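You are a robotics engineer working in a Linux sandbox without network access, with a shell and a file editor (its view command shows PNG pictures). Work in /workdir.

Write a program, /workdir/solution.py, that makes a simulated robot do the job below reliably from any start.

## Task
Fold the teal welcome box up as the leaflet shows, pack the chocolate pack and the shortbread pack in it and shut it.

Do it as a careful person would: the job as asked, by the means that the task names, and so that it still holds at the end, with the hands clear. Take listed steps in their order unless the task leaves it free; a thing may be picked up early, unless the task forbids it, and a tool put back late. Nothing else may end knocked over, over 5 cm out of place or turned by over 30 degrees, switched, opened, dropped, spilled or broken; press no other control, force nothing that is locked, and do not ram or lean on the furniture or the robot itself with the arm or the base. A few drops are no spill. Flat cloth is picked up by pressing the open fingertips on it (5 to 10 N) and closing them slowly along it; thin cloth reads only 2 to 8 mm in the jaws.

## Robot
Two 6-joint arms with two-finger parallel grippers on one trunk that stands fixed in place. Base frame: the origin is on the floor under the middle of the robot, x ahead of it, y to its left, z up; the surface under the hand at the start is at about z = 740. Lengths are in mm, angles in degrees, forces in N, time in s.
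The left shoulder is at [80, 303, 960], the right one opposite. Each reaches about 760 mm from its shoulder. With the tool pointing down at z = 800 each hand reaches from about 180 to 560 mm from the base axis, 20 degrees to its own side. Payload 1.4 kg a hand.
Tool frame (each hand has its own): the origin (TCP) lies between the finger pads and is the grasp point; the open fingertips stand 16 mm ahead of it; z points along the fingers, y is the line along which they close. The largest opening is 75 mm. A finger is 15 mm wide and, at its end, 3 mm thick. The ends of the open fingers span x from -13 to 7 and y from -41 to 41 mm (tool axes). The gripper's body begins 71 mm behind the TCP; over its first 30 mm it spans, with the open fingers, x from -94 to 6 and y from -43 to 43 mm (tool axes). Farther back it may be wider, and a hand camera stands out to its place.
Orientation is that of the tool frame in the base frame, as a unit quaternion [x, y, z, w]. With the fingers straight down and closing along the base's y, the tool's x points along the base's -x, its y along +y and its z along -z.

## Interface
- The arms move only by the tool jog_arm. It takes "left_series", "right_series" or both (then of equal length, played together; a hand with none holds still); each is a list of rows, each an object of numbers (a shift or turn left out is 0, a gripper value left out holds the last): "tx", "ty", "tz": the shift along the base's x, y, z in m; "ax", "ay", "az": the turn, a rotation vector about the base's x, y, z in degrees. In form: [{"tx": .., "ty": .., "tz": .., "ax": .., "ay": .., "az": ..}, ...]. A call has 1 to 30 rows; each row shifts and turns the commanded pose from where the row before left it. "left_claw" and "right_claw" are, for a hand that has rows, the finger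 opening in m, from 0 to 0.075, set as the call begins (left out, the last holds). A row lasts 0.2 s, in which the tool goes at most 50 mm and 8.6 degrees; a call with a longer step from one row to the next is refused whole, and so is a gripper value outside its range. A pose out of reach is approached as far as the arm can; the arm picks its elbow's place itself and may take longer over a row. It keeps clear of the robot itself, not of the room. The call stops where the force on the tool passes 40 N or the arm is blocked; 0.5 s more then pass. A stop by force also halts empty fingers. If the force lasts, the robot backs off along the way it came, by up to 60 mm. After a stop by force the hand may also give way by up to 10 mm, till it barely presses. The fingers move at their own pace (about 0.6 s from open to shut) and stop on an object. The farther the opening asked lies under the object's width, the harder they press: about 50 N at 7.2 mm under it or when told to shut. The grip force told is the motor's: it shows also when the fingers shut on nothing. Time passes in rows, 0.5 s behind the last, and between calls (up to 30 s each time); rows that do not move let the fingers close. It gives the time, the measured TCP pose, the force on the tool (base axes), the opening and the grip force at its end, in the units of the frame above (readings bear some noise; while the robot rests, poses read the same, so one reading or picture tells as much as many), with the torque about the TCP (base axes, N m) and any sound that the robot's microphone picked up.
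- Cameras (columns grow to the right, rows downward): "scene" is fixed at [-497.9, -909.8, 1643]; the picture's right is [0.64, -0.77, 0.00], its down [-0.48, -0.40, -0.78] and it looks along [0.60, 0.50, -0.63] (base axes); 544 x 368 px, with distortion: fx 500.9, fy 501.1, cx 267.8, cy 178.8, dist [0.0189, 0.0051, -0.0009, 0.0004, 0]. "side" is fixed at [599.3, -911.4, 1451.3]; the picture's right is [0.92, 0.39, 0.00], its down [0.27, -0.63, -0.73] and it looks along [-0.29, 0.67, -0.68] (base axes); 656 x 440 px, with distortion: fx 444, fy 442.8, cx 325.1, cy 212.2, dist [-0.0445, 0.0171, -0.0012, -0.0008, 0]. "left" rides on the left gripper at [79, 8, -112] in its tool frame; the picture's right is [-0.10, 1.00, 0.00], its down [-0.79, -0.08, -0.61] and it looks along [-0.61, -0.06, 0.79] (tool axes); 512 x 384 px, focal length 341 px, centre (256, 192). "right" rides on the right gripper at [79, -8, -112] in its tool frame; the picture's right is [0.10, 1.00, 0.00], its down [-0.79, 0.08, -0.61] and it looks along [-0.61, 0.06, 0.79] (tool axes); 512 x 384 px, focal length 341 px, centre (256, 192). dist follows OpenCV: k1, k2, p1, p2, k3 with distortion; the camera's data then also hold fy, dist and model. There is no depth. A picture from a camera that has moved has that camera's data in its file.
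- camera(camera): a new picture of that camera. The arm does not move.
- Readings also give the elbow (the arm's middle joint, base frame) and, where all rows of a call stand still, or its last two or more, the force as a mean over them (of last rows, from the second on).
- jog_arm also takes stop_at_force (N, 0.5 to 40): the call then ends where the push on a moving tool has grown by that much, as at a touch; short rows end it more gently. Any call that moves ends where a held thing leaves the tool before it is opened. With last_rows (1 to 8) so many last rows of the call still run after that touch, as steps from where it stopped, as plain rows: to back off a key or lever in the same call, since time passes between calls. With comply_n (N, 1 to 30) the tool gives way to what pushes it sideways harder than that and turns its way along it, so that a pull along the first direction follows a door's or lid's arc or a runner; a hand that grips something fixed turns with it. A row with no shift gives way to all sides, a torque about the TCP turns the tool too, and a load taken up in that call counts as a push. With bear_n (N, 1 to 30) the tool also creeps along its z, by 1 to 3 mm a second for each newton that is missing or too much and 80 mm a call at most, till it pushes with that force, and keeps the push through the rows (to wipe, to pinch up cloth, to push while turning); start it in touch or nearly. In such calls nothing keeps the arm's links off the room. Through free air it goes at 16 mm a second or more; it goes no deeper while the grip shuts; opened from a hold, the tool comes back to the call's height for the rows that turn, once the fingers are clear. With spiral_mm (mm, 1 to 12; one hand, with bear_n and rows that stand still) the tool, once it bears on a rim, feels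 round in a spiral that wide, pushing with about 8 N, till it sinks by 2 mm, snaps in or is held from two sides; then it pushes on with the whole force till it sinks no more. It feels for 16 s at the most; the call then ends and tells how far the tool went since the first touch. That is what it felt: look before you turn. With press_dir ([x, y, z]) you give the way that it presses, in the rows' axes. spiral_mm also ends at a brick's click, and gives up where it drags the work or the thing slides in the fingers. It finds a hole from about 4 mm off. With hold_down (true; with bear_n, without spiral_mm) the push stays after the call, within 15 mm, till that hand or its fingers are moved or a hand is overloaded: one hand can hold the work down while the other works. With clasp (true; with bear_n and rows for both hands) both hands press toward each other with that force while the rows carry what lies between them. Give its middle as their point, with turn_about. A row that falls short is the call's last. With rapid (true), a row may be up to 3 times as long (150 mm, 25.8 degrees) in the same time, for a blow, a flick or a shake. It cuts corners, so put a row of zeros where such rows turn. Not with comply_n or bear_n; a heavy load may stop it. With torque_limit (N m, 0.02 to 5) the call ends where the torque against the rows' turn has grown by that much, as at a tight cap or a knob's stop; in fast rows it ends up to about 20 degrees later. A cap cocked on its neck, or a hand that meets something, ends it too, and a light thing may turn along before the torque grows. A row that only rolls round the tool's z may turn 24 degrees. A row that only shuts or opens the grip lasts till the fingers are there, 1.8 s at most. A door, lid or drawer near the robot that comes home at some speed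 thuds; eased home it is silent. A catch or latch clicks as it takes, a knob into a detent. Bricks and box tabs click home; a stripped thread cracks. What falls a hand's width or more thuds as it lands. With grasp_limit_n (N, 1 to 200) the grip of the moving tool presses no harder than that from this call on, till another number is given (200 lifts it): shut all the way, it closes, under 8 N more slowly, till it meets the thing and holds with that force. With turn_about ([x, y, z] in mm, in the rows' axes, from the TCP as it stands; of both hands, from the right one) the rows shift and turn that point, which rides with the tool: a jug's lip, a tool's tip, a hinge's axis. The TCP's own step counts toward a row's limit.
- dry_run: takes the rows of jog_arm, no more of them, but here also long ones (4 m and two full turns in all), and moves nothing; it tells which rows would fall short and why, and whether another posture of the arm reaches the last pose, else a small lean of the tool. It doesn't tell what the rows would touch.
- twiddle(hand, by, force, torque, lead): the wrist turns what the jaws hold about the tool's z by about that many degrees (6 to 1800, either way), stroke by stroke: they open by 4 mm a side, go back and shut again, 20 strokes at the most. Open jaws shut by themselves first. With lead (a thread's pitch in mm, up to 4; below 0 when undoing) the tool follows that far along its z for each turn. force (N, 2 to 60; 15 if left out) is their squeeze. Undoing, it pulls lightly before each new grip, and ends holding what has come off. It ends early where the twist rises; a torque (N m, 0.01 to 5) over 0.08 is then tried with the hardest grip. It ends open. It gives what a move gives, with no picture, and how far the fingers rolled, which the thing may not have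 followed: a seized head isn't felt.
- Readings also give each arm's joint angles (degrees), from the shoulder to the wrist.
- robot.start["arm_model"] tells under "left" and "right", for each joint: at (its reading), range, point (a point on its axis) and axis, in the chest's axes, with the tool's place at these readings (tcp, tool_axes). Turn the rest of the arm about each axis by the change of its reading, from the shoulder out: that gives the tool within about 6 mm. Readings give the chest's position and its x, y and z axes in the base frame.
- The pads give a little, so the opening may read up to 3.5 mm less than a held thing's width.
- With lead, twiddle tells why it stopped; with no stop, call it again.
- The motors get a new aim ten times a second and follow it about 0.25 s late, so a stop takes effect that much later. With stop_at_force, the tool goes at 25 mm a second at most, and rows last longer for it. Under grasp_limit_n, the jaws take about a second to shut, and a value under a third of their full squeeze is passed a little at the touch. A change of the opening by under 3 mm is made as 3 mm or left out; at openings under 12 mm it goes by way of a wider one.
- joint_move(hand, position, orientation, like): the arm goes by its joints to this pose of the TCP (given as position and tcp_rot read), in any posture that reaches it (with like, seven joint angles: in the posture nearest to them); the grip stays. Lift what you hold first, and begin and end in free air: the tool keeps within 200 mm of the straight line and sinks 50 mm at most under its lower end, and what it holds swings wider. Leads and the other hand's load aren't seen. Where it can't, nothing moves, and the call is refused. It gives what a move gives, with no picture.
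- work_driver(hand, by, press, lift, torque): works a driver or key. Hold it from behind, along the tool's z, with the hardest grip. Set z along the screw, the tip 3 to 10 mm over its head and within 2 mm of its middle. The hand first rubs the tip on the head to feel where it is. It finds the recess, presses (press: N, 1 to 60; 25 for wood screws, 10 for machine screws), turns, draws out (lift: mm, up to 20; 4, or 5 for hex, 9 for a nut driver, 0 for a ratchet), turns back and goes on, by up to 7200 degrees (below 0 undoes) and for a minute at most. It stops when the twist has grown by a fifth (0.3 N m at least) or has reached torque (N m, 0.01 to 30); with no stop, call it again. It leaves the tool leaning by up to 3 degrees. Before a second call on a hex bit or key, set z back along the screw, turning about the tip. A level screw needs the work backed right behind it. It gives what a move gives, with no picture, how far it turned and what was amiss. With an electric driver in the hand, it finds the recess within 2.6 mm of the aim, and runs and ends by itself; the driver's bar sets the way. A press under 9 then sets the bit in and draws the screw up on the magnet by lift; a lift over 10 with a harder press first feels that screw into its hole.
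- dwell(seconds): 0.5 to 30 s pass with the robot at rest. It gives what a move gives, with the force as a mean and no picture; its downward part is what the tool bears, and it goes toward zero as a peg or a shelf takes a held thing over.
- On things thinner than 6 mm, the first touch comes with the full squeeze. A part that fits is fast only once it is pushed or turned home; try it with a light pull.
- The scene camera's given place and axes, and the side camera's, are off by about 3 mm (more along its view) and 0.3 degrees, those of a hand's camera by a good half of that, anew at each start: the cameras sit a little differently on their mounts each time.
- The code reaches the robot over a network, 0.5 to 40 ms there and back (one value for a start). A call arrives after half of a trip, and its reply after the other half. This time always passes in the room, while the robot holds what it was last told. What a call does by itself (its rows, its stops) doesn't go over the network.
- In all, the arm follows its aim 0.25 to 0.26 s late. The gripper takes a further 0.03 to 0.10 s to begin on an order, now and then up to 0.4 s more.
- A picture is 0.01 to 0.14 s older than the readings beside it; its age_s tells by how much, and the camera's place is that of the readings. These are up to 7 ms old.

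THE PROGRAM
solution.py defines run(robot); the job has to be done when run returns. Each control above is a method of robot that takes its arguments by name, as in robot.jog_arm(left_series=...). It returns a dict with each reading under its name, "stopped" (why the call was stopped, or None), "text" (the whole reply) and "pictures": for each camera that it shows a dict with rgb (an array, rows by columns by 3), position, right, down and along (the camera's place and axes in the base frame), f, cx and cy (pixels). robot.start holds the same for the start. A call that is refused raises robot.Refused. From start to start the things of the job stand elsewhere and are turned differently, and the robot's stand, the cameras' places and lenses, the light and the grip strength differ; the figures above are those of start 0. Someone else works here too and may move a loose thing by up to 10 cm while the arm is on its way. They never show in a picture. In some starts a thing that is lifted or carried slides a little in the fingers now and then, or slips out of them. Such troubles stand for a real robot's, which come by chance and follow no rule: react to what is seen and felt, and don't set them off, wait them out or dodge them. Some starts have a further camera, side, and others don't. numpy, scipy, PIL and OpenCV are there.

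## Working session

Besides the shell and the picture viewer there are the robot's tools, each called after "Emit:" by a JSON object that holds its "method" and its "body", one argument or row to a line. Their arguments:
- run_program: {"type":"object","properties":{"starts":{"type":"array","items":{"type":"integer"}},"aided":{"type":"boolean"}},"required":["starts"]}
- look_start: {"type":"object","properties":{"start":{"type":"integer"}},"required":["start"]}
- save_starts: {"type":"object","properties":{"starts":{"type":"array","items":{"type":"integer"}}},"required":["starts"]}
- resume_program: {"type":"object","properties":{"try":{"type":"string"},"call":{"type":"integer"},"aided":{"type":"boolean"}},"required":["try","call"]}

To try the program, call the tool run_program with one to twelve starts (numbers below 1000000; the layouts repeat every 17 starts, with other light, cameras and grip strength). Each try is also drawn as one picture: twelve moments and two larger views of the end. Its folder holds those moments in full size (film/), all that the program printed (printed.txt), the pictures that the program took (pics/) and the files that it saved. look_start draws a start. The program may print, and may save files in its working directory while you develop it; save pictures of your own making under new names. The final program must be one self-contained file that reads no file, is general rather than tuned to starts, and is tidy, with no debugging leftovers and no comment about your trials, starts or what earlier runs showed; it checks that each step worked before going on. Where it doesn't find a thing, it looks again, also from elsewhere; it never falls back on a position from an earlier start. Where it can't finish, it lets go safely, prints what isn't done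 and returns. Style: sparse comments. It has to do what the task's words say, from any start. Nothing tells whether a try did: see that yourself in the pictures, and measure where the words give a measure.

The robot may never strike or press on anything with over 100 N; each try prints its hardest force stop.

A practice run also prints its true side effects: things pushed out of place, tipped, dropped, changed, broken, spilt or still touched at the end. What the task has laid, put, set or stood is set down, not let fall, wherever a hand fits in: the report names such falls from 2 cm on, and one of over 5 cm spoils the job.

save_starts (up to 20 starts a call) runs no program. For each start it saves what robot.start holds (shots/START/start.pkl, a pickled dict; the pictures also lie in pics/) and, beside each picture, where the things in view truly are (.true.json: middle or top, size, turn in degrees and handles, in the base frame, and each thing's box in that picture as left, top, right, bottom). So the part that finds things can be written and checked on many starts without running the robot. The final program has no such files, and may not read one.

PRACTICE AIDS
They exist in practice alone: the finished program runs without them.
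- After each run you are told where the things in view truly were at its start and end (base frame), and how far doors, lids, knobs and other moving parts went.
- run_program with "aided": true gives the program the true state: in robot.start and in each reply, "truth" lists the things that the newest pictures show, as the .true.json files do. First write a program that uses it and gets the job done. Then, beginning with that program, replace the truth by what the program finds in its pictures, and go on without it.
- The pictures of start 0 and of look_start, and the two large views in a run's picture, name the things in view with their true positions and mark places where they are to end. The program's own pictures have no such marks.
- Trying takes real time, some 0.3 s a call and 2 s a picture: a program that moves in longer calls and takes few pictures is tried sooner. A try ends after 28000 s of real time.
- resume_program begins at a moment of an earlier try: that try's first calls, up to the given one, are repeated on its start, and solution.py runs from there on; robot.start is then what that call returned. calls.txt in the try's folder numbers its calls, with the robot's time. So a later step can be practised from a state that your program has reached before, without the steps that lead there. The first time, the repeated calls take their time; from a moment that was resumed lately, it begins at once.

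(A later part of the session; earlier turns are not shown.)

```bash
cd /workdir/dev; cat kin.py arm.py box.py
```

```text
import numpy as np
import cv2
from scipy.spatial.transform import Rotation as Rot

TABLE = 740.0
SIGN = {'left': 1.0, 'right': -1.0}
Q_LO = np.radians([-148, -88, -88, -88, -88, -118])
Q_HI = np.radians([148, 118, 85, 88, 88, 118])
TOOL0 = np.array([[0, 0, 1], [0, 1, 0], [-1, 0, 0.0]])
DOWN = np.diag([-1.0, 1, -1])


def rx(a):
    c, s = np.cos(a), np.sin(a)
    return np.array([[1, 0, 0], [0, c, -s], [0, s, c]])


def ry(a):
    c, s = np.cos(a), np.sin(a)
    return np.array([[c, 0, s], [0, 1, 0], [-s, 0, c]])


def rz(a):
    c, s = np.cos(a), np.sin(a)
    return np.array([[c, -s, 0], [s, c, 0], [0, 0, 1]])


def rot(v):
    return cv2.Rodrigues(np.asarray(v, float))[0]


def rotvec(R):
    return Rot.from_matrix(R).as_rotvec()


def unit(v):
    v = np.asarray(v, float)
    return v / np.linalg.norm(v)


def chain(hand, q):
    """Joint origins, joint axes and the tool pose for six joint angles."""
    p0 = np.array([60.0, 300 * SIGN[hand], 960])
    R0 = rz(q[0])
    p1 = p0 + 20 * R0[:, 0]
    R1 = R0 @ ry(q[1])
    p2 = p1 + 264 * R1[:, 2]
    R2 = R1 @ ry(q[2])
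    p3 = p2 + R2 @ [245, 0, 60]
    R3 = R2 @ ry(q[3])
    p4 = p3 + 74 * R3[:, 0]
    R4 = R3 @ rz(q[4])
    R5 = R4 @ rx(q[5])
    axes = np.array([R0[:, 2], R0[:, 1], R0[:, 1], R0[:, 1], R3[:, 2], R4[:, 0]])
    return np.array([p0, p1, p2, p3, p4, p4]), axes, p4 + R5 @ [166.3, 0, -44], R5 @ TOOL0


def fk(hand, q):
    return chain(hand, q)[2:]


def ik(hand, p, R):
    """Joint angles for a tool pose, and the least distance to a joint limit in radians."""
    w = p - 44 * R[:, 0] - 166.3 * R[:, 2] - [60, 300 * SIGN[hand], 960]
    q0 = np.arctan2(w[1], w[0])
    B = rz(q0).T
    w, M = B @ w, B @ R @ TOOL0.T
    q4 = np.arcsin(np.clip(M[1, 0], -1, 1))
    pitch = np.arctan2(-M[2, 0], M[0, 0])
    if pitch < -np.pi / 2:
        pitch += 2 * np.pi
    N = (ry(pitch) @ rz(q4)).T @ M
    q5 = np.arctan2(N[2, 1], N[1, 1])
    x, z = w[0] - 20 - 74 * np.cos(pitch), w[2] + 74 * np.sin(pitch)
    a, b, d = 264.0, np.hypot(245, 60), np.hypot(x, z)
    bend = np.arccos(np.clip((d * d - a * a - b * b) / (2 * a * b), -1, 1))
    q1 = np.arctan2(x, z) - np.arctan2(b * np.sin(bend), a + b * np.cos(bend))
    q2 = bend - np.arctan2(245, 60)
    q = np.array([q0, q1, q2, pitch - q1 - q2, q4, q5])
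    margin = min((q - Q_LO).min(), (Q_HI - q).min(), (a + b - 4 - d) / 100)
    return q, margin


def read_pose(reply, hand):
    return (np.array(reply[hand + '_position'], float),
            Rot.from_quat(reply[hand + '_tcp_rot']).as_matrix())


def read_joints(reply, hand):
    j = np.radians(reply[hand + '_joint angles'])
    s = SIGN[hand]
    return np.array([-s * j[0], j[1], j[3] - np.pi / 2, j[4], s * (j[5] - np.pi / 2), -s * j[6]])
from kin import *
from functools import lru_cache

# ---------------------------------------------------------------- arms

RAD = np.pi / 180
UP = np.array([0, 0, 1.0])
# Calibration: joint zeros, base shift, base tilt, sag, backlash, link lengths, camera shift and turn.
CAL_MEAN = np.r_[np.zeros(11), np.array([0.05, 0, 0.5, 0.5]) * RAD, np.full(6, -0.1 * RAD), np.zeros(10)]
CAL_SD = np.r_[np.array([2, 1.5, 1.5, 3.5, 3.5, 3.5]) * RAD, 10, 10, 10, 0.5 * RAD, 0.5 * RAD,
               np.array([0.12, 0.12, 0.6, 0.6]) * RAD, np.full(6, 0.08 * RAD), 1.5, 1.5, 1.5, 1.5,
               1.2, 1.2, 1.2, np.full(3, 0.2 * RAD)]
STIFF = np.array([80, 80, 80, 10, 10, 10.0])
# How far each joint trails its command: by friction, by friction under load, at rest, and by sag under load.
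TRAIL_MEAN = np.array([[0.45, 1.55, 0.9, 1.15, 1.2, 0.8], [0, 0.3, 0, 0, 0, 0], [0, -0.2, 0.3, -0.15, 0, 0], [0] * 6]).T * RAD
TRAIL_SD = np.array([[0.15, 0.3, 0.25, 0.3, 0.3, 0.25], [0.01, 0.2, 0.05, 0.1, 0.05, 0.05],
                     [0.05, 0.5, 0.6, 0.3, 0.1, 0.1], [0.01, 0.3, 0.2, 0.3, 0.15, 0.15]]).T * RAD
LOAD_MID, LOAD_SPAN = np.array([0, 7.5, 4.6, 0.3, 0, 0]), np.array([1, 4, 1, 0.6, 0.4, 0.4])


JITTER = np.array([0.08, 0.1, 0.2, 0.12, 0.1, 0.1]) * RAD
JOINT_SETS = [np.array([k >> j & 1 for j in range(6)], bool) for k in range(1, 64)]


def gravity(hand, q):
    return joint_loads(hand, tuple(q))


@lru_cache(8)
def joint_loads(hand, q):
    o, axes, _, R = chain(hand, q)
    centres = np.array([(o[1] + o[2]) / 2, (o[2] + o[3]) / 2, (o[3] + o[4]) / 2,
                        o[4] + 20 * R[:, 2], o[4] + 75 * R[:, 2]])
    weight = np.array([14.4, 9.6, 4.6, 3.9, 6.9]) / 1000
    lever = [weight[max(j - 1, 0):] @ (centres[max(j - 1, 0):] - o[j]) for j in range(6)]
    return np.array([a[1] * m[0] - a[0] * m[1] for a, m in zip(axes, lever)])


def jacobian(hand, q, point=(0, 0, 0)):
    o, axes, p, R = chain(hand, q)
    return np.vstack([np.cross(axes, p + R @ point - o).T, axes.T])


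def real_fk(hand, q, cal, way=0.0):
    """The true tool pose at the motor readings q, the joints having last moved in the sense of way."""
    load = gravity(hand, q)
    q = q + cal[:6] + cal[15:21] * way
    q[1:5] += cal[11:15] * load[1:5]
    R = rx(cal[9]) @ ry(cal[10]) @ rz(q[0])
    p = np.array([60, 300 * SIGN[hand], 960]) + cal[6:9] + 20 * R[:, 0]
    R = R @ ry(q[1])
    p = p + (264 + cal[21]) * R[:, 2]
    R = R @ ry(q[2])
    p = p + R @ [245 + cal[22], 0, 60]
    R = R @ ry(q[3])
    p = p + (74 + cal[23]) * R[:, 0]
    R = R @ rz(q[4]) @ rx(q[5])
    return p + R @ [166.3 + cal[24], 0, -44], R @ TOOL0


def finger_points(width, side):
    """Convex pieces of one finger, in the tool frame."""
    levels = [(16, -5, 3), (0, -20, 6.5), (-40, -57, 20), (-58, -94, 27), (-72, -94, 27)]
    rings = [[(x, side * (width / 2 + y), z) for x in (6.5, x0) for y in (0, thick)] for z, x0, thick in levels]
    return [np.array(a + b, float) for a, b in zip(rings, rings[1:])]


def cuboid(lo, hi):
    return np.array([(x, y, z) for x in (lo[0], hi[0]) for y in (lo[1], hi[1]) for z in (lo[2], hi[2])], float)


def hand_pieces(width):
    half = max(45, width / 2 + 27)
    return finger_points(width, 1) + finger_points(width, -1) + [
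        cuboid((-94, -half, -101), (7, half, -60)), cuboid((-80, -32, -200), (-13, 32, -101)),
        cuboid((-15, -14, -131), (75, 14, -117)), cuboid((72, -24, -142), (106, 24, -106))]


class Arm:
    def __init__(self, hand, start):
        self.hand = hand
        self.cal = CAL_MEAN.copy()
        self.trail, self.trail_var = TRAIL_MEAN.copy(), np.array([np.diag(sd ** 2) for sd in TRAIL_SD])
        self.cmd = read_pose(start, hand)
        self.synced = True
        self.read(start)
        self.aim, self.push = self.q.copy(), np.zeros(6)
        p, R = self.cmd
        cam = start['pictures'][hand]
        self.mount = (R.T @ (cam['position'] - p), R.T @ camera_axes(cam))

    def read(self, reply):
        self.q = ik(self.hand, *read_pose(reply, self.hand))[0]
        self.width = reply[self.hand + '_width']
        self.force = np.array(reply[self.hand + '_wrist_force'])
        self.behind = ik(self.hand, *self.cmd)[0] - self.q
        lag, sag = self.band(self.q)
        self.way = np.clip((self.behind - sag) / (0.3 * lag), -1, 1)

    def band(self, q):
        """Half the width and the middle of the band of commands that leave each joint standing at q."""
        load = (gravity(self.hand, q) - LOAD_MID) / LOAD_SPAN
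        return self.trail[:, 0] + self.trail[:, 1] * load, self.trail[:, 2] + self.trail[:, 3] * load

    def learn(self, moved):
        """Refine the bands after a free move that ended with these joint steps."""
        load = (gravity(self.hand, self.q) - LOAD_MID) / LOAD_SPAN
        for j in np.flatnonzero(np.abs(moved) > 0.7 * RAD):
            h = np.array([self.push[j], self.push[j] * load[j], 1, load[j]])
            gain = self.trail_var[j] @ h / (h @ self.trail_var[j] @ h + (0.25 * RAD) ** 2)
            self.trail[j] += gain * np.clip(self.behind[j] - h @ self.trail[j], -RAD, RAD)
            self.trail_var[j] += np.diag([1, 0, 4, 0]) * (0.02 * RAD) ** 2 - np.outer(gain, h @ self.trail_var[j])

    def pose(self):
        return real_fk(self.hand, self.q, self.cal, self.way)

    def camera(self, cal):
        p, R = real_fk(self.hand, self.q, cal, self.way)
        return p + R @ (self.mount[0] + cal[25:28]), R @ rot(cal[28:31]) @ self.mount[1]

    def solve(self, p, R):
        """Motor angles that bring the true tool to this pose, and their margin."""
        pn, Rn = np.array(p, float), R
        for _ in range(4):
            q = ik(self.hand, pn, Rn)[0]
            pt, Rt = real_fk(self.hand, q, self.cal)
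            pn, Rn = pn + p - pt, R @ Rt.T @ Rn
        return ik(self.hand, pn, Rn)

    def strain(self, q, force, point=(0, 0, 16)):
        """How far the joints' commands must lead for a push, kept short of what counts as a blocked arm."""
        lead = jacobian(self.hand, q, point)[:3].T @ force / 1000 / STIFF
        return lead * min(1, 88 / (np.linalg.norm(jacobian(self.hand, q)[:3] @ lead) + 1e-9))

    def command(self, q, force=None, point=(0, 0, 16)):
        """The command that leads the joints to q against their friction, with a push of the tool's point on top."""
        self.push = np.clip(self.push + (q - self.aim) / (0.08 * RAD), -1, 1)
        self.aim = q
        strain = np.zeros(6)
        if force is not None:
            strain = self.strain(q, force, point)
            if force[2] < -2:
                self.push[1] = 1
        lag, sag = self.band(q)
        return np.clip(q + strain + lag * self.push + sag, Q_LO + 0.02, Q_HI - 0.02)

    def row(self, q):
        p, R = fk(self.hand, q)
        step = np.r_[(p - self.cmd[0]) / 1000, np.degrees(rotvec(R @ self.cmd[1].T))]
        self.cmd = (p, R)
        return step


def camera_axes(cam):
    return Rot.from_matrix(np.c_[cam['right'], cam['down'], cam['along']]).as_matrix()


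def between(a, b, t):
    return a[0] + (np.asarray(b[0], float) - a[0]) * t, rot(rotvec(b[1] @ a[1].T) * t) @ a[1]


def line(a, b, step=25.0, turn=5.0):
    """Poses from a (left out) to b, at most step mm and turn degrees apart."""
    n = max(np.linalg.norm(np.subtract(b[0], a[0])) / step, np.linalg.norm(rotvec(b[1] @ a[1].T)) / RAD / turn, 1)
    n = int(np.ceil(n))
    return [between(a, b, (k + 1) / n) for k in range(n)]


class Rig:
    """Both arms, moved by true tool poses."""

    def __init__(self, robot):
        self.robot = robot
        self.arms = {h: Arm(h, robot.start) for h in SIGN}
        self.heard = ''

    def take(self, reply):
        for arm in self.arms.values():
            if arm.hand + '_position' in reply:
                arm.read(reply)
        self.heard += ' '.join(s for s in reply['text'].split('\n') if 'sound' in s or 'heard' in s)
        return reply

    def sync(self, arm):
        p, R = fk(arm.hand, arm.q)
        arm.cmd, arm.synced = (p, R), True
        arm.aim, arm.push = arm.q.copy(), np.zeros(6)
        self.take(self.robot.joint_move(hand=arm.hand, position=p.tolist(),
                                        orientation=Rot.from_matrix(R).as_quat().tolist()))

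    def play(self, commands, claws=None, rest=1, **options):
        """Send joint commands, a list for each hand; those of two hands are played together."""
        n = max(len(c) for c in commands.values())
        steps = {h: [] for h in commands}
        for k in range(n):
            new = {h: self.arms[h].row(c[min(k, len(c) - 1)]) for h, c in commands.items()}
            parts = int(np.ceil(max(max(np.linalg.norm(s[:3]) / 0.048, np.linalg.norm(s[3:]) / 8.4, 1e-9)
                                    for s in new.values())))
            for h, s in new.items():
                steps[h] += [s / parts] * parts
        for h in steps:
            steps[h] += [np.zeros(6)] * rest
        for k in range(0, len(next(iter(steps.values()))), 30):
            args = {h + '_series': [dict(zip(('tx', 'ty', 'tz', 'ax', 'ay', 'az'), map(float, s))) for s in rows[k:k + 30]]
                    for h, rows in steps.items()}
            args.update({h + '_claw': w / 1000 for h, w in (claws or {}).items()})
            reply = self.take(self.robot.jog_arm(**args, **options))
            if reply['stopped'] or 'out of reach' in reply['text']:
                for h in commands:
                    self.arms[h].synced = False
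                return False
        return True

    def follow(self, paths, claws=None, force=None, rest=1, point=(0, 0, 16), **options):
        """Lead the hands through true poses, one each row."""
        commands = {}
        for h, path in paths.items():
            arm = self.arms[h]
            if not arm.synced:
                self.sync(arm)
            commands[h] = [arm.command(arm.solve(*pose[:2])[0], pose[2] if len(pose) > 2 else (force or {}).get(h), point)
                           for pose in path]
        return self.play(commands, claws, rest, **options)

    def target(self, hand):
        arm = self.arms[hand]
        return real_fk(hand, arm.aim if arm.synced else arm.q, arm.cal)

    def go(self, hand, p, R, step=25.0, turn=5.0, claw=None, force=None, rest=1, **options):
        return self.follow({hand: line(self.target(hand), (p, R), step, turn)}, None if claw is None else {hand: claw},
                           {hand: force}, rest, **options)

    def grip(self, hand, width, rows=3, **options):
        return self.play({hand: [ik(hand, *self.arms[hand].cmd)[0]]}, {hand: width}, rows - 1, **options)

    def land(self, hand, p, R, point, rise=12.0, within=1.8, care=np.diag([1.0, 1, 0])):
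        """Set a point of the hand down, and again with a correction while the readings put it beside its place."""
        shift = np.zeros(3)
        for k in range(5):
            self.go(hand, p + shift + rise * UP, R, 12, rest=0)
            self.go(hand, p + shift - 3 * UP, R, 5)
            at, axes = self.arms[hand].pose()
            error = care @ (p + R @ point - at - axes @ point)
            if np.linalg.norm(error) < within + 0.3 * k:
                break
            shift += 0.85 * error
        return error

    def settle(self, hand, p, R, within=1.0, tries=5, point=(0, 0, 16), lever=25):
        """Bring a point of a free hand to its place by the readings, with the joints that answer best."""
        arm = self.arms[hand]
        goal = p + R @ point
        for k in range(tries + 1):
            at, axes = arm.pose()
            error = np.r_[goal - at - axes @ point, lever * rotvec(R @ axes.T)]
            if np.linalg.norm(error) < within or k == tries:
                return np.linalg.norm(error)
            J = jacobian(hand, arm.q, point) * np.repeat([1, lever], 3)[:, None]
            lag, sag = arm.band(arm.q)
            taut = (arm.behind - sag) / lag
            reach = np.linalg.norm(J[:3], axis=0)
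            best = (np.inf, None)
            for use in JOINT_SETS:
                step = np.zeros(6)
                step[use] = np.linalg.solve(J[:, use].T @ J[:, use] + 100 * np.eye(use.sum()), J[:, use].T @ error)
                doubt = JITTER * reach * np.where(taut * np.sign(step) > 0.6, 1, 1.6) * use
                cost = ((J @ step - error) ** 2).sum() + (doubt ** 2).sum()
                best = min(best, (cost, step), key=lambda b: b[0])
            step, now = best[1], arm.q + arm.behind
            fresh = arm.q + step + sag + 0.9 * lag * np.sign(step)
            nudge = np.where(taut * np.sign(step) > 0.8, now + step, fresh)
            arm.aim, arm.push = arm.q + step, np.where(step != 0, np.sign(step), np.clip(taut, -1, 1))
            self.play({hand: [np.where(step != 0, nudge, now)]})
from arm import *

# ---------------------------------------------------------------- the box

HALF = 1.5
FLOOR = TABLE + HALF


def mirrored(points):
    return [(-x, y) for x, y in points][::-1]


def make_panels():
    """Name: parent, a point of the crease, the crease's axis, outline on the flat blank (x right, y to the lid)."""
    def both(half):
        return half + mirrored(half)
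    panels = {
        'base': (None, None, None, both([(91.5, -81.5), (91.5, 81.5)])),
        'front': ('base', (0, -81.5), (-1, 0), both([(92, -130.7), (92, -81.5)])),
        'top': ('front', (0, -130.7), (-1, 0), both([(88.5, -137.4), (88.5, -130.7)])),
        'inner': ('top', (0, -137.4), (-1, 0),
                  both([(34, -185.5), (35, -188.6), (66, -188.6), (67, -185.5), (86, -185.5), (88.5, -137.4)])),
        'back': ('base', (0, 81.5), (1, 0), both([(91, 81.5), (91, 130.6)])),
        'lid': ('back', (0, 130.6), (1, 0), both([(87.2, 130.6), (87.2, 283.7)])),
        'flap': ('lid', (0, 283.7), (1, 0), both([(82.3, 283.7), (71, 324.5)]))}
    halves = {
        'side': ('base', (91.5, 0), (0, -1), [(91.5, -78.3), (140.7, -78.3), (140.7, 78.3), (91.5, 78.3)]),
        'front ear': ('side', (0, -78.3), (-1, 0), [(95, -139), (129, -139), (138.7, -118.2), (138.7, -78.3), (95, -78.3)]),
        'back ear': ('side', (0, 78.3), (1, 0), [(95, 78.3), (138.7, 78.3), (138.7, 114), (129, 135), (95, 135)]),
        'wing': ('lid', (87.2, 0), (0, -1),
                 [(87.2, 137.3), (99.6, 141), (110.2, 152), (120.4, 168), (128, 182), (128, 262), (87.2, 277.3)])}
    for sign, mark in ((1, '+'), (-1, '-')):
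        for name, (parent, at, axis, outline) in halves.items():
            panels[name + mark] = (parent + mark if parent == 'side' else parent, (sign * at[0], at[1]),
                                   (axis[0], sign * axis[1]), outline if sign > 0 else mirrored(outline))
    return panels


PANELS = make_panels()
NAMES = list(PANELS)
CREASES = NAMES[1:]
OUTLINES = [np.array([(x, y, 0.0) for x, y in PANELS[n][3]]) for n in NAMES]
MOVED_BY = np.zeros((len(NAMES), len(CREASES)), bool)
for _k, _name in enumerate(CREASES):
    MOVED_BY[_k + 1] = MOVED_BY[NAMES.index(PANELS[_name][0])]
    MOVED_BY[_k + 1, _k] = True


def panel_frames(place, angles):
    """Rotation and shift of each panel from the flat blank to the room; place is x, y and yaw."""
    Rs, ts = [rz(place[2])], [np.array([place[0], place[1], FLOOR])]
    for name, angle in zip(CREASES, angles):
        parent, at, axis, _ = PANELS[name]
        k, at = NAMES.index(parent), np.array([*at, 0.0])
        turn = rot(np.array([*axis, 0.0]) * angle)
        Rs.append(Rs[k] @ turn)
        ts.append(ts[k] + Rs[k] @ (at - turn @ at))
    return np.array(Rs), np.array(ts)


def edge_samples(step=5.0):
    """Points on the panels' edges: panel, point, outward normal, and the crease that the edge lies on or -1."""
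    out = []
    for k, outline in enumerate(OUTLINES):
        for a, b in zip(outline, np.roll(outline, -1, 0)):
            length = np.linalg.norm(b - a)
            along = (b - a) / length
            normal = np.array([along[1], -along[0], 0])
            crease = -1
            for c, name in enumerate(CREASES):
                parent, at, axis, _ = PANELS[name]
                on_line = all(abs((e[0] - at[0]) * axis[1] - (e[1] - at[1]) * axis[0]) < 0.01 for e in (a, b))
                if on_line and NAMES[k] in (name, parent):
                    crease = c
            if length > 11:
                out += [(k, a + along * t, normal, crease) for t in np.linspace(3, length - 3, int(length / step))]
    return [np.array(column) for column in zip(*out)]


EDGE_PANEL, EDGE_POINT, EDGE_NORMAL, EDGE_CREASE = edge_samples()
BLANK = np.full((560, 320), -1, np.int16)
for _k, _outline in enumerate(OUTLINES):
    cv2.fillPoly(BLANK, [np.int32(np.round((_outline[:, :2] + [160, 210]) * 16))], _k, shift=4)


def first_hit(origin, rays, Rs, ts, skip=None):
    """Along rays from one point: the multiple of the ray at which it first meets a panel, and that panel."""
    best, which = np.full(len(rays), np.inf), np.full(len(rays), -1)
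    for k in range(len(NAMES)):
        o, d = (origin - ts[k]) @ Rs[k], rays @ Rs[k]
        s = -o[2] / np.where(np.abs(d[:, 2]) < 1e-9, 1e-9, d[:, 2])
        cell = np.clip(np.round(o[:2] + s[:, None] * d[:, :2] + [160, 210]), 0, [319, 559]).astype(int)
        hit = (s > 0) & (s < best) & (BLANK[cell[:, 1], cell[:, 0]] == k)
        if skip is not None:
            hit &= skip != k
        best[hit], which[hit] = s[hit], k
    return best, which
```

```bash
cd /workdir/dev; cat see.py plan.py
```

```text
from box import *

# ---------------------------------------------------------------- pictures


class View:
    """A picture with its camera."""

    def __init__(self, picture, C=None, R=None):
        self.C = np.array(picture['position'], float) if C is None else C
        self.R = camera_axes(picture) if R is None else R
        self.focal = np.array([picture['f'], picture.get('fy', picture['f'])])
        self.centre = np.array([picture['cx'], picture['cy']])
        self.dist = np.array(picture.get('dist', np.zeros(5)), float)
        self.rgb = cv2.GaussianBlur(picture['rgb'].astype(np.float32), (0, 0), 0.7)
        self.size = np.array(self.rgb.shape[1::-1])
        red, green = self.rgb[..., 0], self.rgb[..., 1]
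        self.teal = (green - red) / (green + red + 6)
        self.hidden = np.zeros(red.shape, np.uint8)

    def project(self, points):
        d = (points - self.C) @ self.R
        depth = d[..., 2]
        xy = d[..., :2] / np.maximum(depth, 1.0)[..., None]
        if self.dist.any():
            k1, k2, p1, p2, _ = self.dist
            x, y = xy[..., 0], xy[..., 1]
            r = np.minimum(x * x + y * y, 1.5)
            k = 1 + k1 * r + k2 * r * r
            xy = np.stack([x * k + 2 * p1 * x * y + p2 * (r + 2 * x * x),
                           y * k + p1 * (r + 2 * y * y) + 2 * p2 * x * y], -1)
        return xy * self.focal + self.centre, depth

    def rays(self, uv):
        xy = (np.asarray(uv, float) - self.centre) / self.focal
        if self.dist.any():
            xy = cv2.undistortPoints(xy.reshape(-1, 1, 2), np.eye(3), self.dist).reshape(xy.shape)
        return np.concatenate([xy, np.ones(xy.shape[:-1] + (1,))], -1) @ self.R.T

    def on_plane(self, uv, z):
        rays = self.rays(uv)
        return self.C + rays * (z - self.C[2]) / np.minimum(rays[..., 2:], -1e-3)

    def inside(self, uv, depth, border=3):
        return (depth > 20) & (uv > border).all(-1) & (uv < self.size - border).all(-1)

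    def fill(self, image, points, value=1, offset=0, hull=False):
        """Paint a polygon or a convex body, cut off before the camera."""
        depth = (points - self.C) @ self.R[:, 2] - 15
        n = len(points)
        pairs = [(i, j) for i in range(n) for j in range(n) if i != j] if hull and depth.min() < 0 else \
            [(i, (i + 1) % n) for i in range(n)]
        kept = []
        for i, j in pairs:
            if depth[i] > 0:
                kept.append(points[i])
            if depth[i] * depth[j] < 0:
                kept.append(points[i] + (points[j] - points[i]) * depth[i] / (depth[i] - depth[j]))
        if len(kept) > 2:
            uv = np.int32(np.clip(self.project(np.array(kept))[0] + offset - 0.5, -3e4, 3e4) * 8)
            cv2.fillPoly(image, [cv2.convexHull(uv) if hull else uv], value, shift=3)

    def hide_arms(self, arms, own=None):
        self.hidden[:] = 0
        for hand, arm in arms.items():
            mask = np.zeros_like(self.hidden)
            p, R = arm.pose()
            pieces = hand_pieces(arm.width)
            for piece in pieces[:-3] if hand == own else pieces:
                self.fill(mask, piece @ R.T + p, hull=True)
            if hand != own:
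                joints = chain(hand, arm.q)[0]
                ball = cuboid([-42] * 3, [42] * 3)
                for a, b in zip(joints[:4], joints[1:5]):
                    self.fill(mask, np.vstack([a + ball, b + ball]), hull=True)
            self.hidden |= cv2.dilate(mask, np.ones((9, 9), np.uint8))
        if own is None:
            self.fill(self.hidden, PLATFORM, hull=True)


PLATFORM = cuboid((-130, -420, 850), (125, 420, 900))


def sample(image, uv):
    flat = (uv.reshape(-1, uv.shape[-2], 2) - 0.5).astype(np.float32)
    out = cv2.remap(image, flat[..., 0], flat[..., 1], cv2.INTER_LINEAR, borderMode=cv2.BORDER_REPLICATE)
    return out.reshape(uv.shape[:-1] + image.shape[2:])


def silhouette(view, Rs, ts, pad=0):
    image = np.zeros(tuple(view.size[::-1] + 2 * pad), np.uint8)
    for outline, R, t in zip(OUTLINES, Rs, ts):
        view.fill(image, outline @ R.T + t, offset=pad)
    return image


def teal_level(view):
    strong = view.teal[(view.teal > 0.2) & (view.hidden == 0)]
    return 0.5 * np.median(strong) if len(strong) > 200 else 0.18


def turn_camera_onto_box(view, place, angles, pad=72):
    """Turn a poorly known camera so that the model covers the teal in its picture."""
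    Rs, ts = panel_frames(place, angles)
    votes = np.where(view.hidden > 0, 0, np.where(view.teal > teal_level(view), 1, -1)).astype(np.float32)
    votes = cv2.resize(votes, None, fx=0.25, fy=0.25, interpolation=cv2.INTER_AREA)
    start, best = view.R, (-np.inf, view.R)
    for roll in np.arange(-9, 10, 3) * RAD:
        view.R = start @ rz(roll)
        model = cv2.resize(np.float32(silhouette(view, Rs, ts, pad)), None, fx=0.25, fy=0.25, interpolation=cv2.INTER_AREA)
        score = cv2.matchTemplate(model, votes, cv2.TM_CCORR)
        score -= 0.03 * ((np.indices(score.shape) - pad // 4) ** 2).sum(0)
        _, value, _, at = cv2.minMaxLoc(score)
        if value > best[0]:
            shift = (np.array(at) * 4 - pad) / view.focal
            best = (value, view.R @ ry(shift[0]) @ rx(-shift[1]))
    view.R = best[1]


def visible_edges(view, place, angles):
    """The model's edge points that the camera should see, and how they shift with the unknowns."""
    Rs, ts = panel_frames(place, angles)
    use = (EDGE_CREASE < 0) | (np.abs(angles[EDGE_CREASE]) > 0.5)
    panel, crease = EDGE_PANEL[use], EDGE_CREASE[use]
    point = np.einsum('nij,nj->ni', Rs[panel], EDGE_POINT[use]) + ts[panel]
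    normal, face = np.einsum('nij,nj->ni', Rs[panel], EDGE_NORMAL[use]), Rs[panel][:, :, 2]
    ray = point - view.C
    out = np.cross(ray, np.cross(face, normal))
    out /= np.linalg.norm(out, axis=1)[:, None] + 1e-9
    out *= np.sign((out * normal).sum(1))[:, None]
    lean = (out * face).sum(1)
    point = point + HALF * np.where((crease < 0)[:, None], np.sign(lean)[:, None] * face, out)
    uv, depth = view.project(point)
    keep = view.inside(uv, depth, 5) & (np.abs(lean) < 0.985)
    panel, crease, point, out, uv, depth = (a[keep] for a in (panel, crease, point, out, uv, depth))
    ray = point - view.C
    span = np.linalg.norm(ray, axis=1)
    pixel = (depth / view.focal[0])[:, None]
    clear = first_hit(view.C, ray - out * (HALF + 2 * pixel), Rs, ts, panel)[0] > 1 - 3 / span
    clear &= first_hit(view.C, ray, Rs, ts, panel)[0] > 1 - 6 / span
    behind = np.minimum(first_hit(view.C, ray + out * 1.5 * pixel, Rs, ts)[0],
                        first_hit(view.C, ray + out * 5 * pixel, Rs, ts)[0])
    outer = np.isinf(behind)
    keep = clear & (outer | ((behind - 1) * span > 8))
    panel, point, out, uv, outer = (a[keep] for a in (panel, point, out, uv, outer))
    slope = np.stack([view.project(point + 0.1 * e)[0] - uv for e in np.eye(3)], -1) * 10
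    tangent = np.einsum('nij,nj->ni', slope, np.cross(out, point - view.C))
    n = np.c_[tangent[:, 1], -tangent[:, 0]]
    n /= np.linalg.norm(n, axis=1)[:, None] + 1e-9
    n *= np.sign((np.einsum('nij,nj->ni', slope, out) * n).sum(1))[:, None]
    g = np.einsum('ni,nij->nj', n, slope)
    J = np.zeros((len(uv), 9 + len(CREASES)))
    J[:, :3], J[:, 3:6] = -g, -np.cross(point - view.C, g)
    J[:, 6:8], J[:, 8] = g[:, :2], np.cross(point - ts[0], g)[:, 2]
    for c, name in enumerate(CREASES):
        _, at, axis, _ = PANELS[name]
        arm = point - Rs[c + 1] @ [*at, 0] - ts[c + 1]
        J[:, 9 + c] = MOVED_BY[panel, c] * (np.cross(arm, g) @ (Rs[c + 1] @ [*axis, 0]))
    return uv, n, outer, J, panel


def find_edges(view, uv, n, outer, reach):
    """Offset along n to the picture's edge near each point, and whether there is one."""
    far = int(np.ceil(reach.max())) + 4
    s = np.arange(-far, far + 0.1, 0.5)
    spots = uv[:, None] + n[:, None] * s[:, None]
    red, teal = sample(view.rgb[..., 0], spots), sample(view.teal, spots)
    bad = (sample(view.hidden, spots) > 0) | ~view.inside(spots, 100, 1)
    s, level = s[6:-6], teal_level(view)
    step = red[:, 7:-5] - red[:, 5:-7]
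    valid = (teal[:, :-12] > level) & (teal[:, 12:] < 0.8 * level) & ~bad[:, :-12] & ~bad[:, 12:]
    score = np.where(valid & (np.abs(s) <= reach[:, None]), step / (red[:, 6:-6] + 10), 0)
    score *= 1 - 0.4 * np.minimum(np.abs(s) / reach[:, None], 1)
    k = score.argmax(1)
    weight = np.maximum(step, 0) ** 2 * (np.abs(np.arange(len(s)) - k[:, None]) <= 4)
    return (weight * s).sum(1) / (weight.sum(1) + 1e-9), outer & (score.max(1) > 0.08)


class Belief:
    """Joint Gaussian estimate of both arms' calibration, the fixed cameras, the box's place and its creases."""
    SLOT = {'left': slice(0, 31), 'right': slice(31, 62), 'scene': slice(62, 68), 'side': slice(68, 74)}
    BOX = slice(74, 77 + len(CREASES))

    def __init__(self, arms):
        self.arms = arms
        fixed = np.r_[3, 3, 3, np.full(3, 0.3 * RAD)]
        self.x = np.r_[CAL_MEAN, CAL_MEAN, np.zeros(15 + len(CREASES))]
        self.P = np.diag(np.r_[CAL_SD, CAL_SD, fixed, fixed, 10, 10, 0.05, np.full(len(CREASES), 1e-3)] ** 2)

    @property
    def place(self):
        return self.x[74:77]

    @property
    def angles(self):
        return self.x[77:]

    def angle(self, name):
        return self.angles[CREASES.index(name)] / RAD

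    def loosen(self, mm=0.0, turn=0.0):
        self.P[[74, 75, 76], [74, 75, 76]] += np.array([mm, mm, turn * RAD]) ** 2

    def expect(self, name, degrees, spread):
        k = 77 + CREASES.index(name)
        self.x[k], self.P[k], self.P[:, k] = degrees * RAD, 0, 0
        self.P[k, k] = (spread * RAD) ** 2

    def camera(self, name, picture, values):
        if name in self.arms:
            return self.arms[name].camera(values)
        return picture['position'] + values[:3], rot(values[3:]) @ camera_axes(picture)

    def view(self, name, picture):
        view = View(picture, *self.camera(name, picture, self.x[self.SLOT[name]]))
        view.hide_arms(self.arms, name if name in self.arms else None)
        return view

    def sensitivity(self, name, picture):
        """How the camera's pose, the box's place and the creases follow from the state."""
        slot = self.SLOT[name]
        C0, R0 = self.camera(name, picture, self.x[slot])
        A = np.zeros((9 + len(CREASES), len(self.x)))
        A[6:, self.BOX] = np.eye(3 + len(CREASES))
        for k in range(slot.start, slot.stop):
            values = self.x[slot].copy()
            values[k - slot.start] += 1e-4
            C, R = self.camera(name, picture, values)
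            D = R @ R0.T
            A[:6, k] = np.r_[C - C0, D[2, 1], D[0, 2], D[1, 0]] * 1e4
        return A

    def update(self, name, picture):
        """Fit the model to a picture. Returns the view and the share of the expected edges that was found."""
        view = self.view(name, picture)
        C0, R0, box0 = view.C, view.R, self.x[self.BOX].copy()
        A = self.sensitivity(name, picture)
        S = A @ self.P @ A.T
        vague = np.sqrt(np.trace(S[3:6, 3:6]))
        if name in self.arms:
            S[:6, :6] += np.diag(np.r_[np.full(3, 0.6 + 150 * vague ** 2), np.full(3, 0.12 * RAD + 0.3 * vague ** 2)] ** 2)
        else:
            S[:6, :6] += np.diag(np.r_[np.full(3, 0.2), np.full(3, 0.02 * RAD)] ** 2)
        y = np.zeros(len(S))
        if vague > 1.5 * RAD:
            turn_camera_onto_box(view, box0[:3], box0[3:])
            y[3:6] = rotvec(view.R @ R0.T)
        prior, share, after = np.linalg.inv(S), 0.0, S
        for limit in (22, 16, 11, 7, 5, 3, 2.5):
            view.C, view.R = C0 + y[:3], rot(y[3:6]) @ R0
            uv, n, outer, J, _ = visible_edges(view, box0[:3] + y[6:9], box0[3:] + y[9:])
            if len(uv) < 10:
                return view, 0.0
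            reach = np.clip(3.5 * np.sqrt(((J @ S) * J).sum(1)), 2.5, limit)
            offset, found = find_edges(view, uv, n, outer, reach)
            move = np.zeros(len(y))
            for _ in range(3):
                weight = found / (1 + ((offset - J @ move) / (0.25 * reach)) ** 2) / (0.6 + 0.1 * reach) ** 2
                after = np.linalg.inv(J.T @ (J * weight[:, None]) + prior)
                move = after @ (J.T @ (weight * offset) - prior @ y)
            y += move
            shown = outer & (sample(view.hidden, (uv + 4 * n)[:, None])[:, 0] == 0)
            good = found & (np.abs(offset - J @ move) < 1.2)
            share = good.sum() / max(shown.sum(), 20)
        view.C, view.R = C0 + y[:3], rot(y[3:6]) @ R0
        view.marks = (uv, good, outer, y @ prior @ y)
        if share > 0.5:
            K = self.P @ A.T @ prior
            self.x += K @ y
            self.P -= K @ (S - after) @ K.T
            self.P = (self.P + self.P.T) / 2
            for hand, arm in self.arms.items():
                arm.cal = self.x[self.SLOT[hand]].copy()
        return view, share


GRID_ORIGIN, GRID_STEP, GRID_SHAPE = np.array([-100.0, -900.0]), 4.0, (300, 420)


def table_grid(z=TABLE):
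    cells = np.indices(GRID_SHAPE).transpose(1, 2, 0) * GRID_STEP + GRID_ORIGIN
    return np.concatenate([cells, np.full(GRID_SHAPE + (1,), z)], -1)


def find_blank(views):
    """Place of the flat blank from pictures of the table, and the share of it that shows teal."""
    votes = np.zeros(GRID_SHAPE, np.float32)
    for view in views:
        uv, depth = view.project(table_grid())
        seen = view.inside(uv, depth) & (sample(view.hidden, uv) == 0)
        votes += seen * np.where(sample(view.teal, uv) > teal_level(view), 1, -1)
    votes = np.pad(np.clip(votes, -1, 1), 90)
    best = (-np.inf, None, 1)
    for yaw in np.arange(0, 360, 3) * RAD:
        model = np.zeros((181, 181), np.float32)
        for outline in OUTLINES:
            cv2.fillPoly(model, [np.int32(((outline @ rz(yaw).T)[:, 1::-1] / GRID_STEP + 90) * 8)], 1, shift=3)
        area = model.sum()
        model -= 0.5 * (cv2.dilate(model, np.ones((9, 9), np.uint8)) - model)
        _, value, _, at = cv2.minMaxLoc(cv2.matchTemplate(votes, model, cv2.TM_CCORR))
        if value > best[0]:
            best = (value, np.r_[GRID_ORIGIN + GRID_STEP * np.array(at[::-1]), yaw], area)
    return best[1], best[0] / best[2]
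from see import *
from functools import lru_cache
from scipy.spatial import ConvexHull, cKDTree

# ---------------------------------------------------------------- room to move


def surface(corners, step):
    points = [corners]
    for a, b, c in corners[ConvexHull(corners).simplices]:
        n = int(max(np.linalg.norm(b - a), np.linalg.norm(c - a), np.linalg.norm(c - b)) / step) + 1
        i, j = np.indices((n + 1, n + 1)).reshape(2, -1)
        points.append(a + (np.outer(i, b - a) + np.outer(j, c - a))[i + j <= n] / n)
    points = np.vstack(points)
    return points[np.unique(np.round(points / step), axis=0, return_index=True)[1]]


@lru_cache(None)
def hand_cloud(width):
    return np.vstack([surface(piece, 6 if k in (0, 4) else 14) for k, piece in enumerate(hand_pieces(width))])


def arm_spine(hand, q):
    """Points along the links, which are about 42 mm in radius."""
    o, axes, _, _ = chain(hand, q)
    t = np.linspace(0, 1, 6)[:, None]
    return np.vstack([a + (b - a) * t for a, b in ((o[1], o[2]), (o[2], o[3]), (o[3], o[4]))])


PANEL_CLOUDS = []
for _k in range(len(NAMES)):
    _cells = np.argwhere(BLANK[::5, ::5] == _k)[:, ::-1] * 5.0 - [160, 210]
    PANEL_CLOUDS.append(np.vstack([np.c_[_cells, np.zeros(len(_cells))], EDGE_POINT[EDGE_PANEL == _k]]))


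def box_cloud(place, angles):
    return np.vstack([c @ R.T + t for c, R, t in zip(PANEL_CLOUDS, *panel_frames(place, angles))])


def box_distance(points, corners):
    return np.linalg.norm(np.maximum(np.maximum(corners.min(0) - points, points - corners.max(0)), 0), axis=1).min()


MAST = cuboid((-60, -50, 0), (45, 50, 1500))


class Space:
    """What one hand has to keep clear of."""

    def __init__(self, hand, arms, things, fixtures):
        self.arm = arms[hand]
        other = arms['left' if hand == 'right' else 'right']
        p, R = other.pose()
        self.other_hand = cKDTree(hand_cloud(round(other.width)) @ R.T + p)
        self.other_arm = cKDTree(arm_spine(other.hand, other.q))
        self.things, self.fixtures = cKDTree(things), cKDTree(fixtures)

    def guarded(self, q, width):
        """Distance of a commanded pose from where the robot's own guard would hold it back."""
        p, R = fk(self.arm.hand, q)
        local = hand_cloud(round(width))
        return box_distance(local[local[:, 0] < 8] @ R.T + p, PLATFORM) - 43

    def rate(self, poses):
        """How well the hand fits into these poses (position, axes, opening, push): 1 is roomy, under 0 it does not."""
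        solved = [self.arm.solve(*pose[:2]) for pose in poses]
        marks = [min(margin for _, margin in solved) / RAD - 6]
        if marks[0] < 0 or max(np.abs(a[0] - b[0]).max() for a in solved for b in solved) > 3.3:
            return -1.0
        work = rest = guard = np.inf
        for (p, R, width, push), (q, _) in zip(poses, solved):
            local = hand_cloud(round(width))
            cloud = local @ R.T + p
            work = min(work, self.things.query(cloud, distance_upper_bound=40)[0].min(), cloud[local[:, 2] < -20, 2].min() - TABLE)
            rest = min(rest, self.gaps(q, width)[1])
            lead = self.arm.strain(q, push)
            guard = min(guard, self.guarded(q, width), self.guarded(q + lead, width))
            marks.append(min((q + lead - Q_LO).min(), (Q_HI - q - lead).min()) / RAD - 3)
        self.marks = np.array([min(marks) / 16, (work - 4) / 14, (rest - 10) / 25, (guard - 8) / 20])
        return min(self.marks.min(), 1)

    def gaps(self, q, width):
        """Distances to the work and the table, and to the robot and the furniture."""
        p, R = real_fk(self.arm.hand, q, self.arm.cal)
        cloud, spine = hand_cloud(round(width)) @ R.T + p, arm_spine(self.arm.hand, q)

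        def near(tree, points, bound=70):
            return min(tree.query(points, distance_upper_bound=bound)[0].min(), bound)
        work = min(near(self.things, cloud), cloud[:, 2].min() - TABLE)
        rest = min(near(self.other_hand, cloud), near(self.other_arm, cloud, 112) - 42, near(self.other_hand, spine, 112) - 42,
                   near(self.other_arm, spine, 154) - 84, near(self.fixtures, cloud), near(self.fixtures, spine, 112) - 42,
                   box_distance(cloud, PLATFORM) - 12, self.guarded(q, width) + 15, box_distance(cloud, MAST), box_distance(spine, MAST) - 42)
        return work, rest


def joint_line(hand, a, b, step=40.0, turn=7.0):
    reach = np.linalg.norm(jacobian(hand, (a + b) / 2) @ (b - a) * [1, 1, 1, 0, 0, 0])
    n = int(np.ceil(max(reach / step, np.abs(b - a).max() / RAD / turn, 1)))
    return [a + (b - a) * (k + 1) / n for k in range(n)]


def frame(z, y):
    """Tool axes with the fingers along z and closing as nearly along y as can be."""
    z = unit(z)
    y = unit(y - z * (z @ y))
    return np.c_[np.cross(y, z), y, z]


def heading(degrees):
    return np.array([np.cos(degrees * RAD), np.sin(degrees * RAD), 0])


def leaning(toward, lean, spin):
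    """Tool axes: fingers down with the camera on the side spin, then tipped by lean so that they point toward a heading."""
    return rot(np.cross(heading(toward), UP) * lean * RAD) @ rz((spin - 180) * RAD) @ DOWN
```

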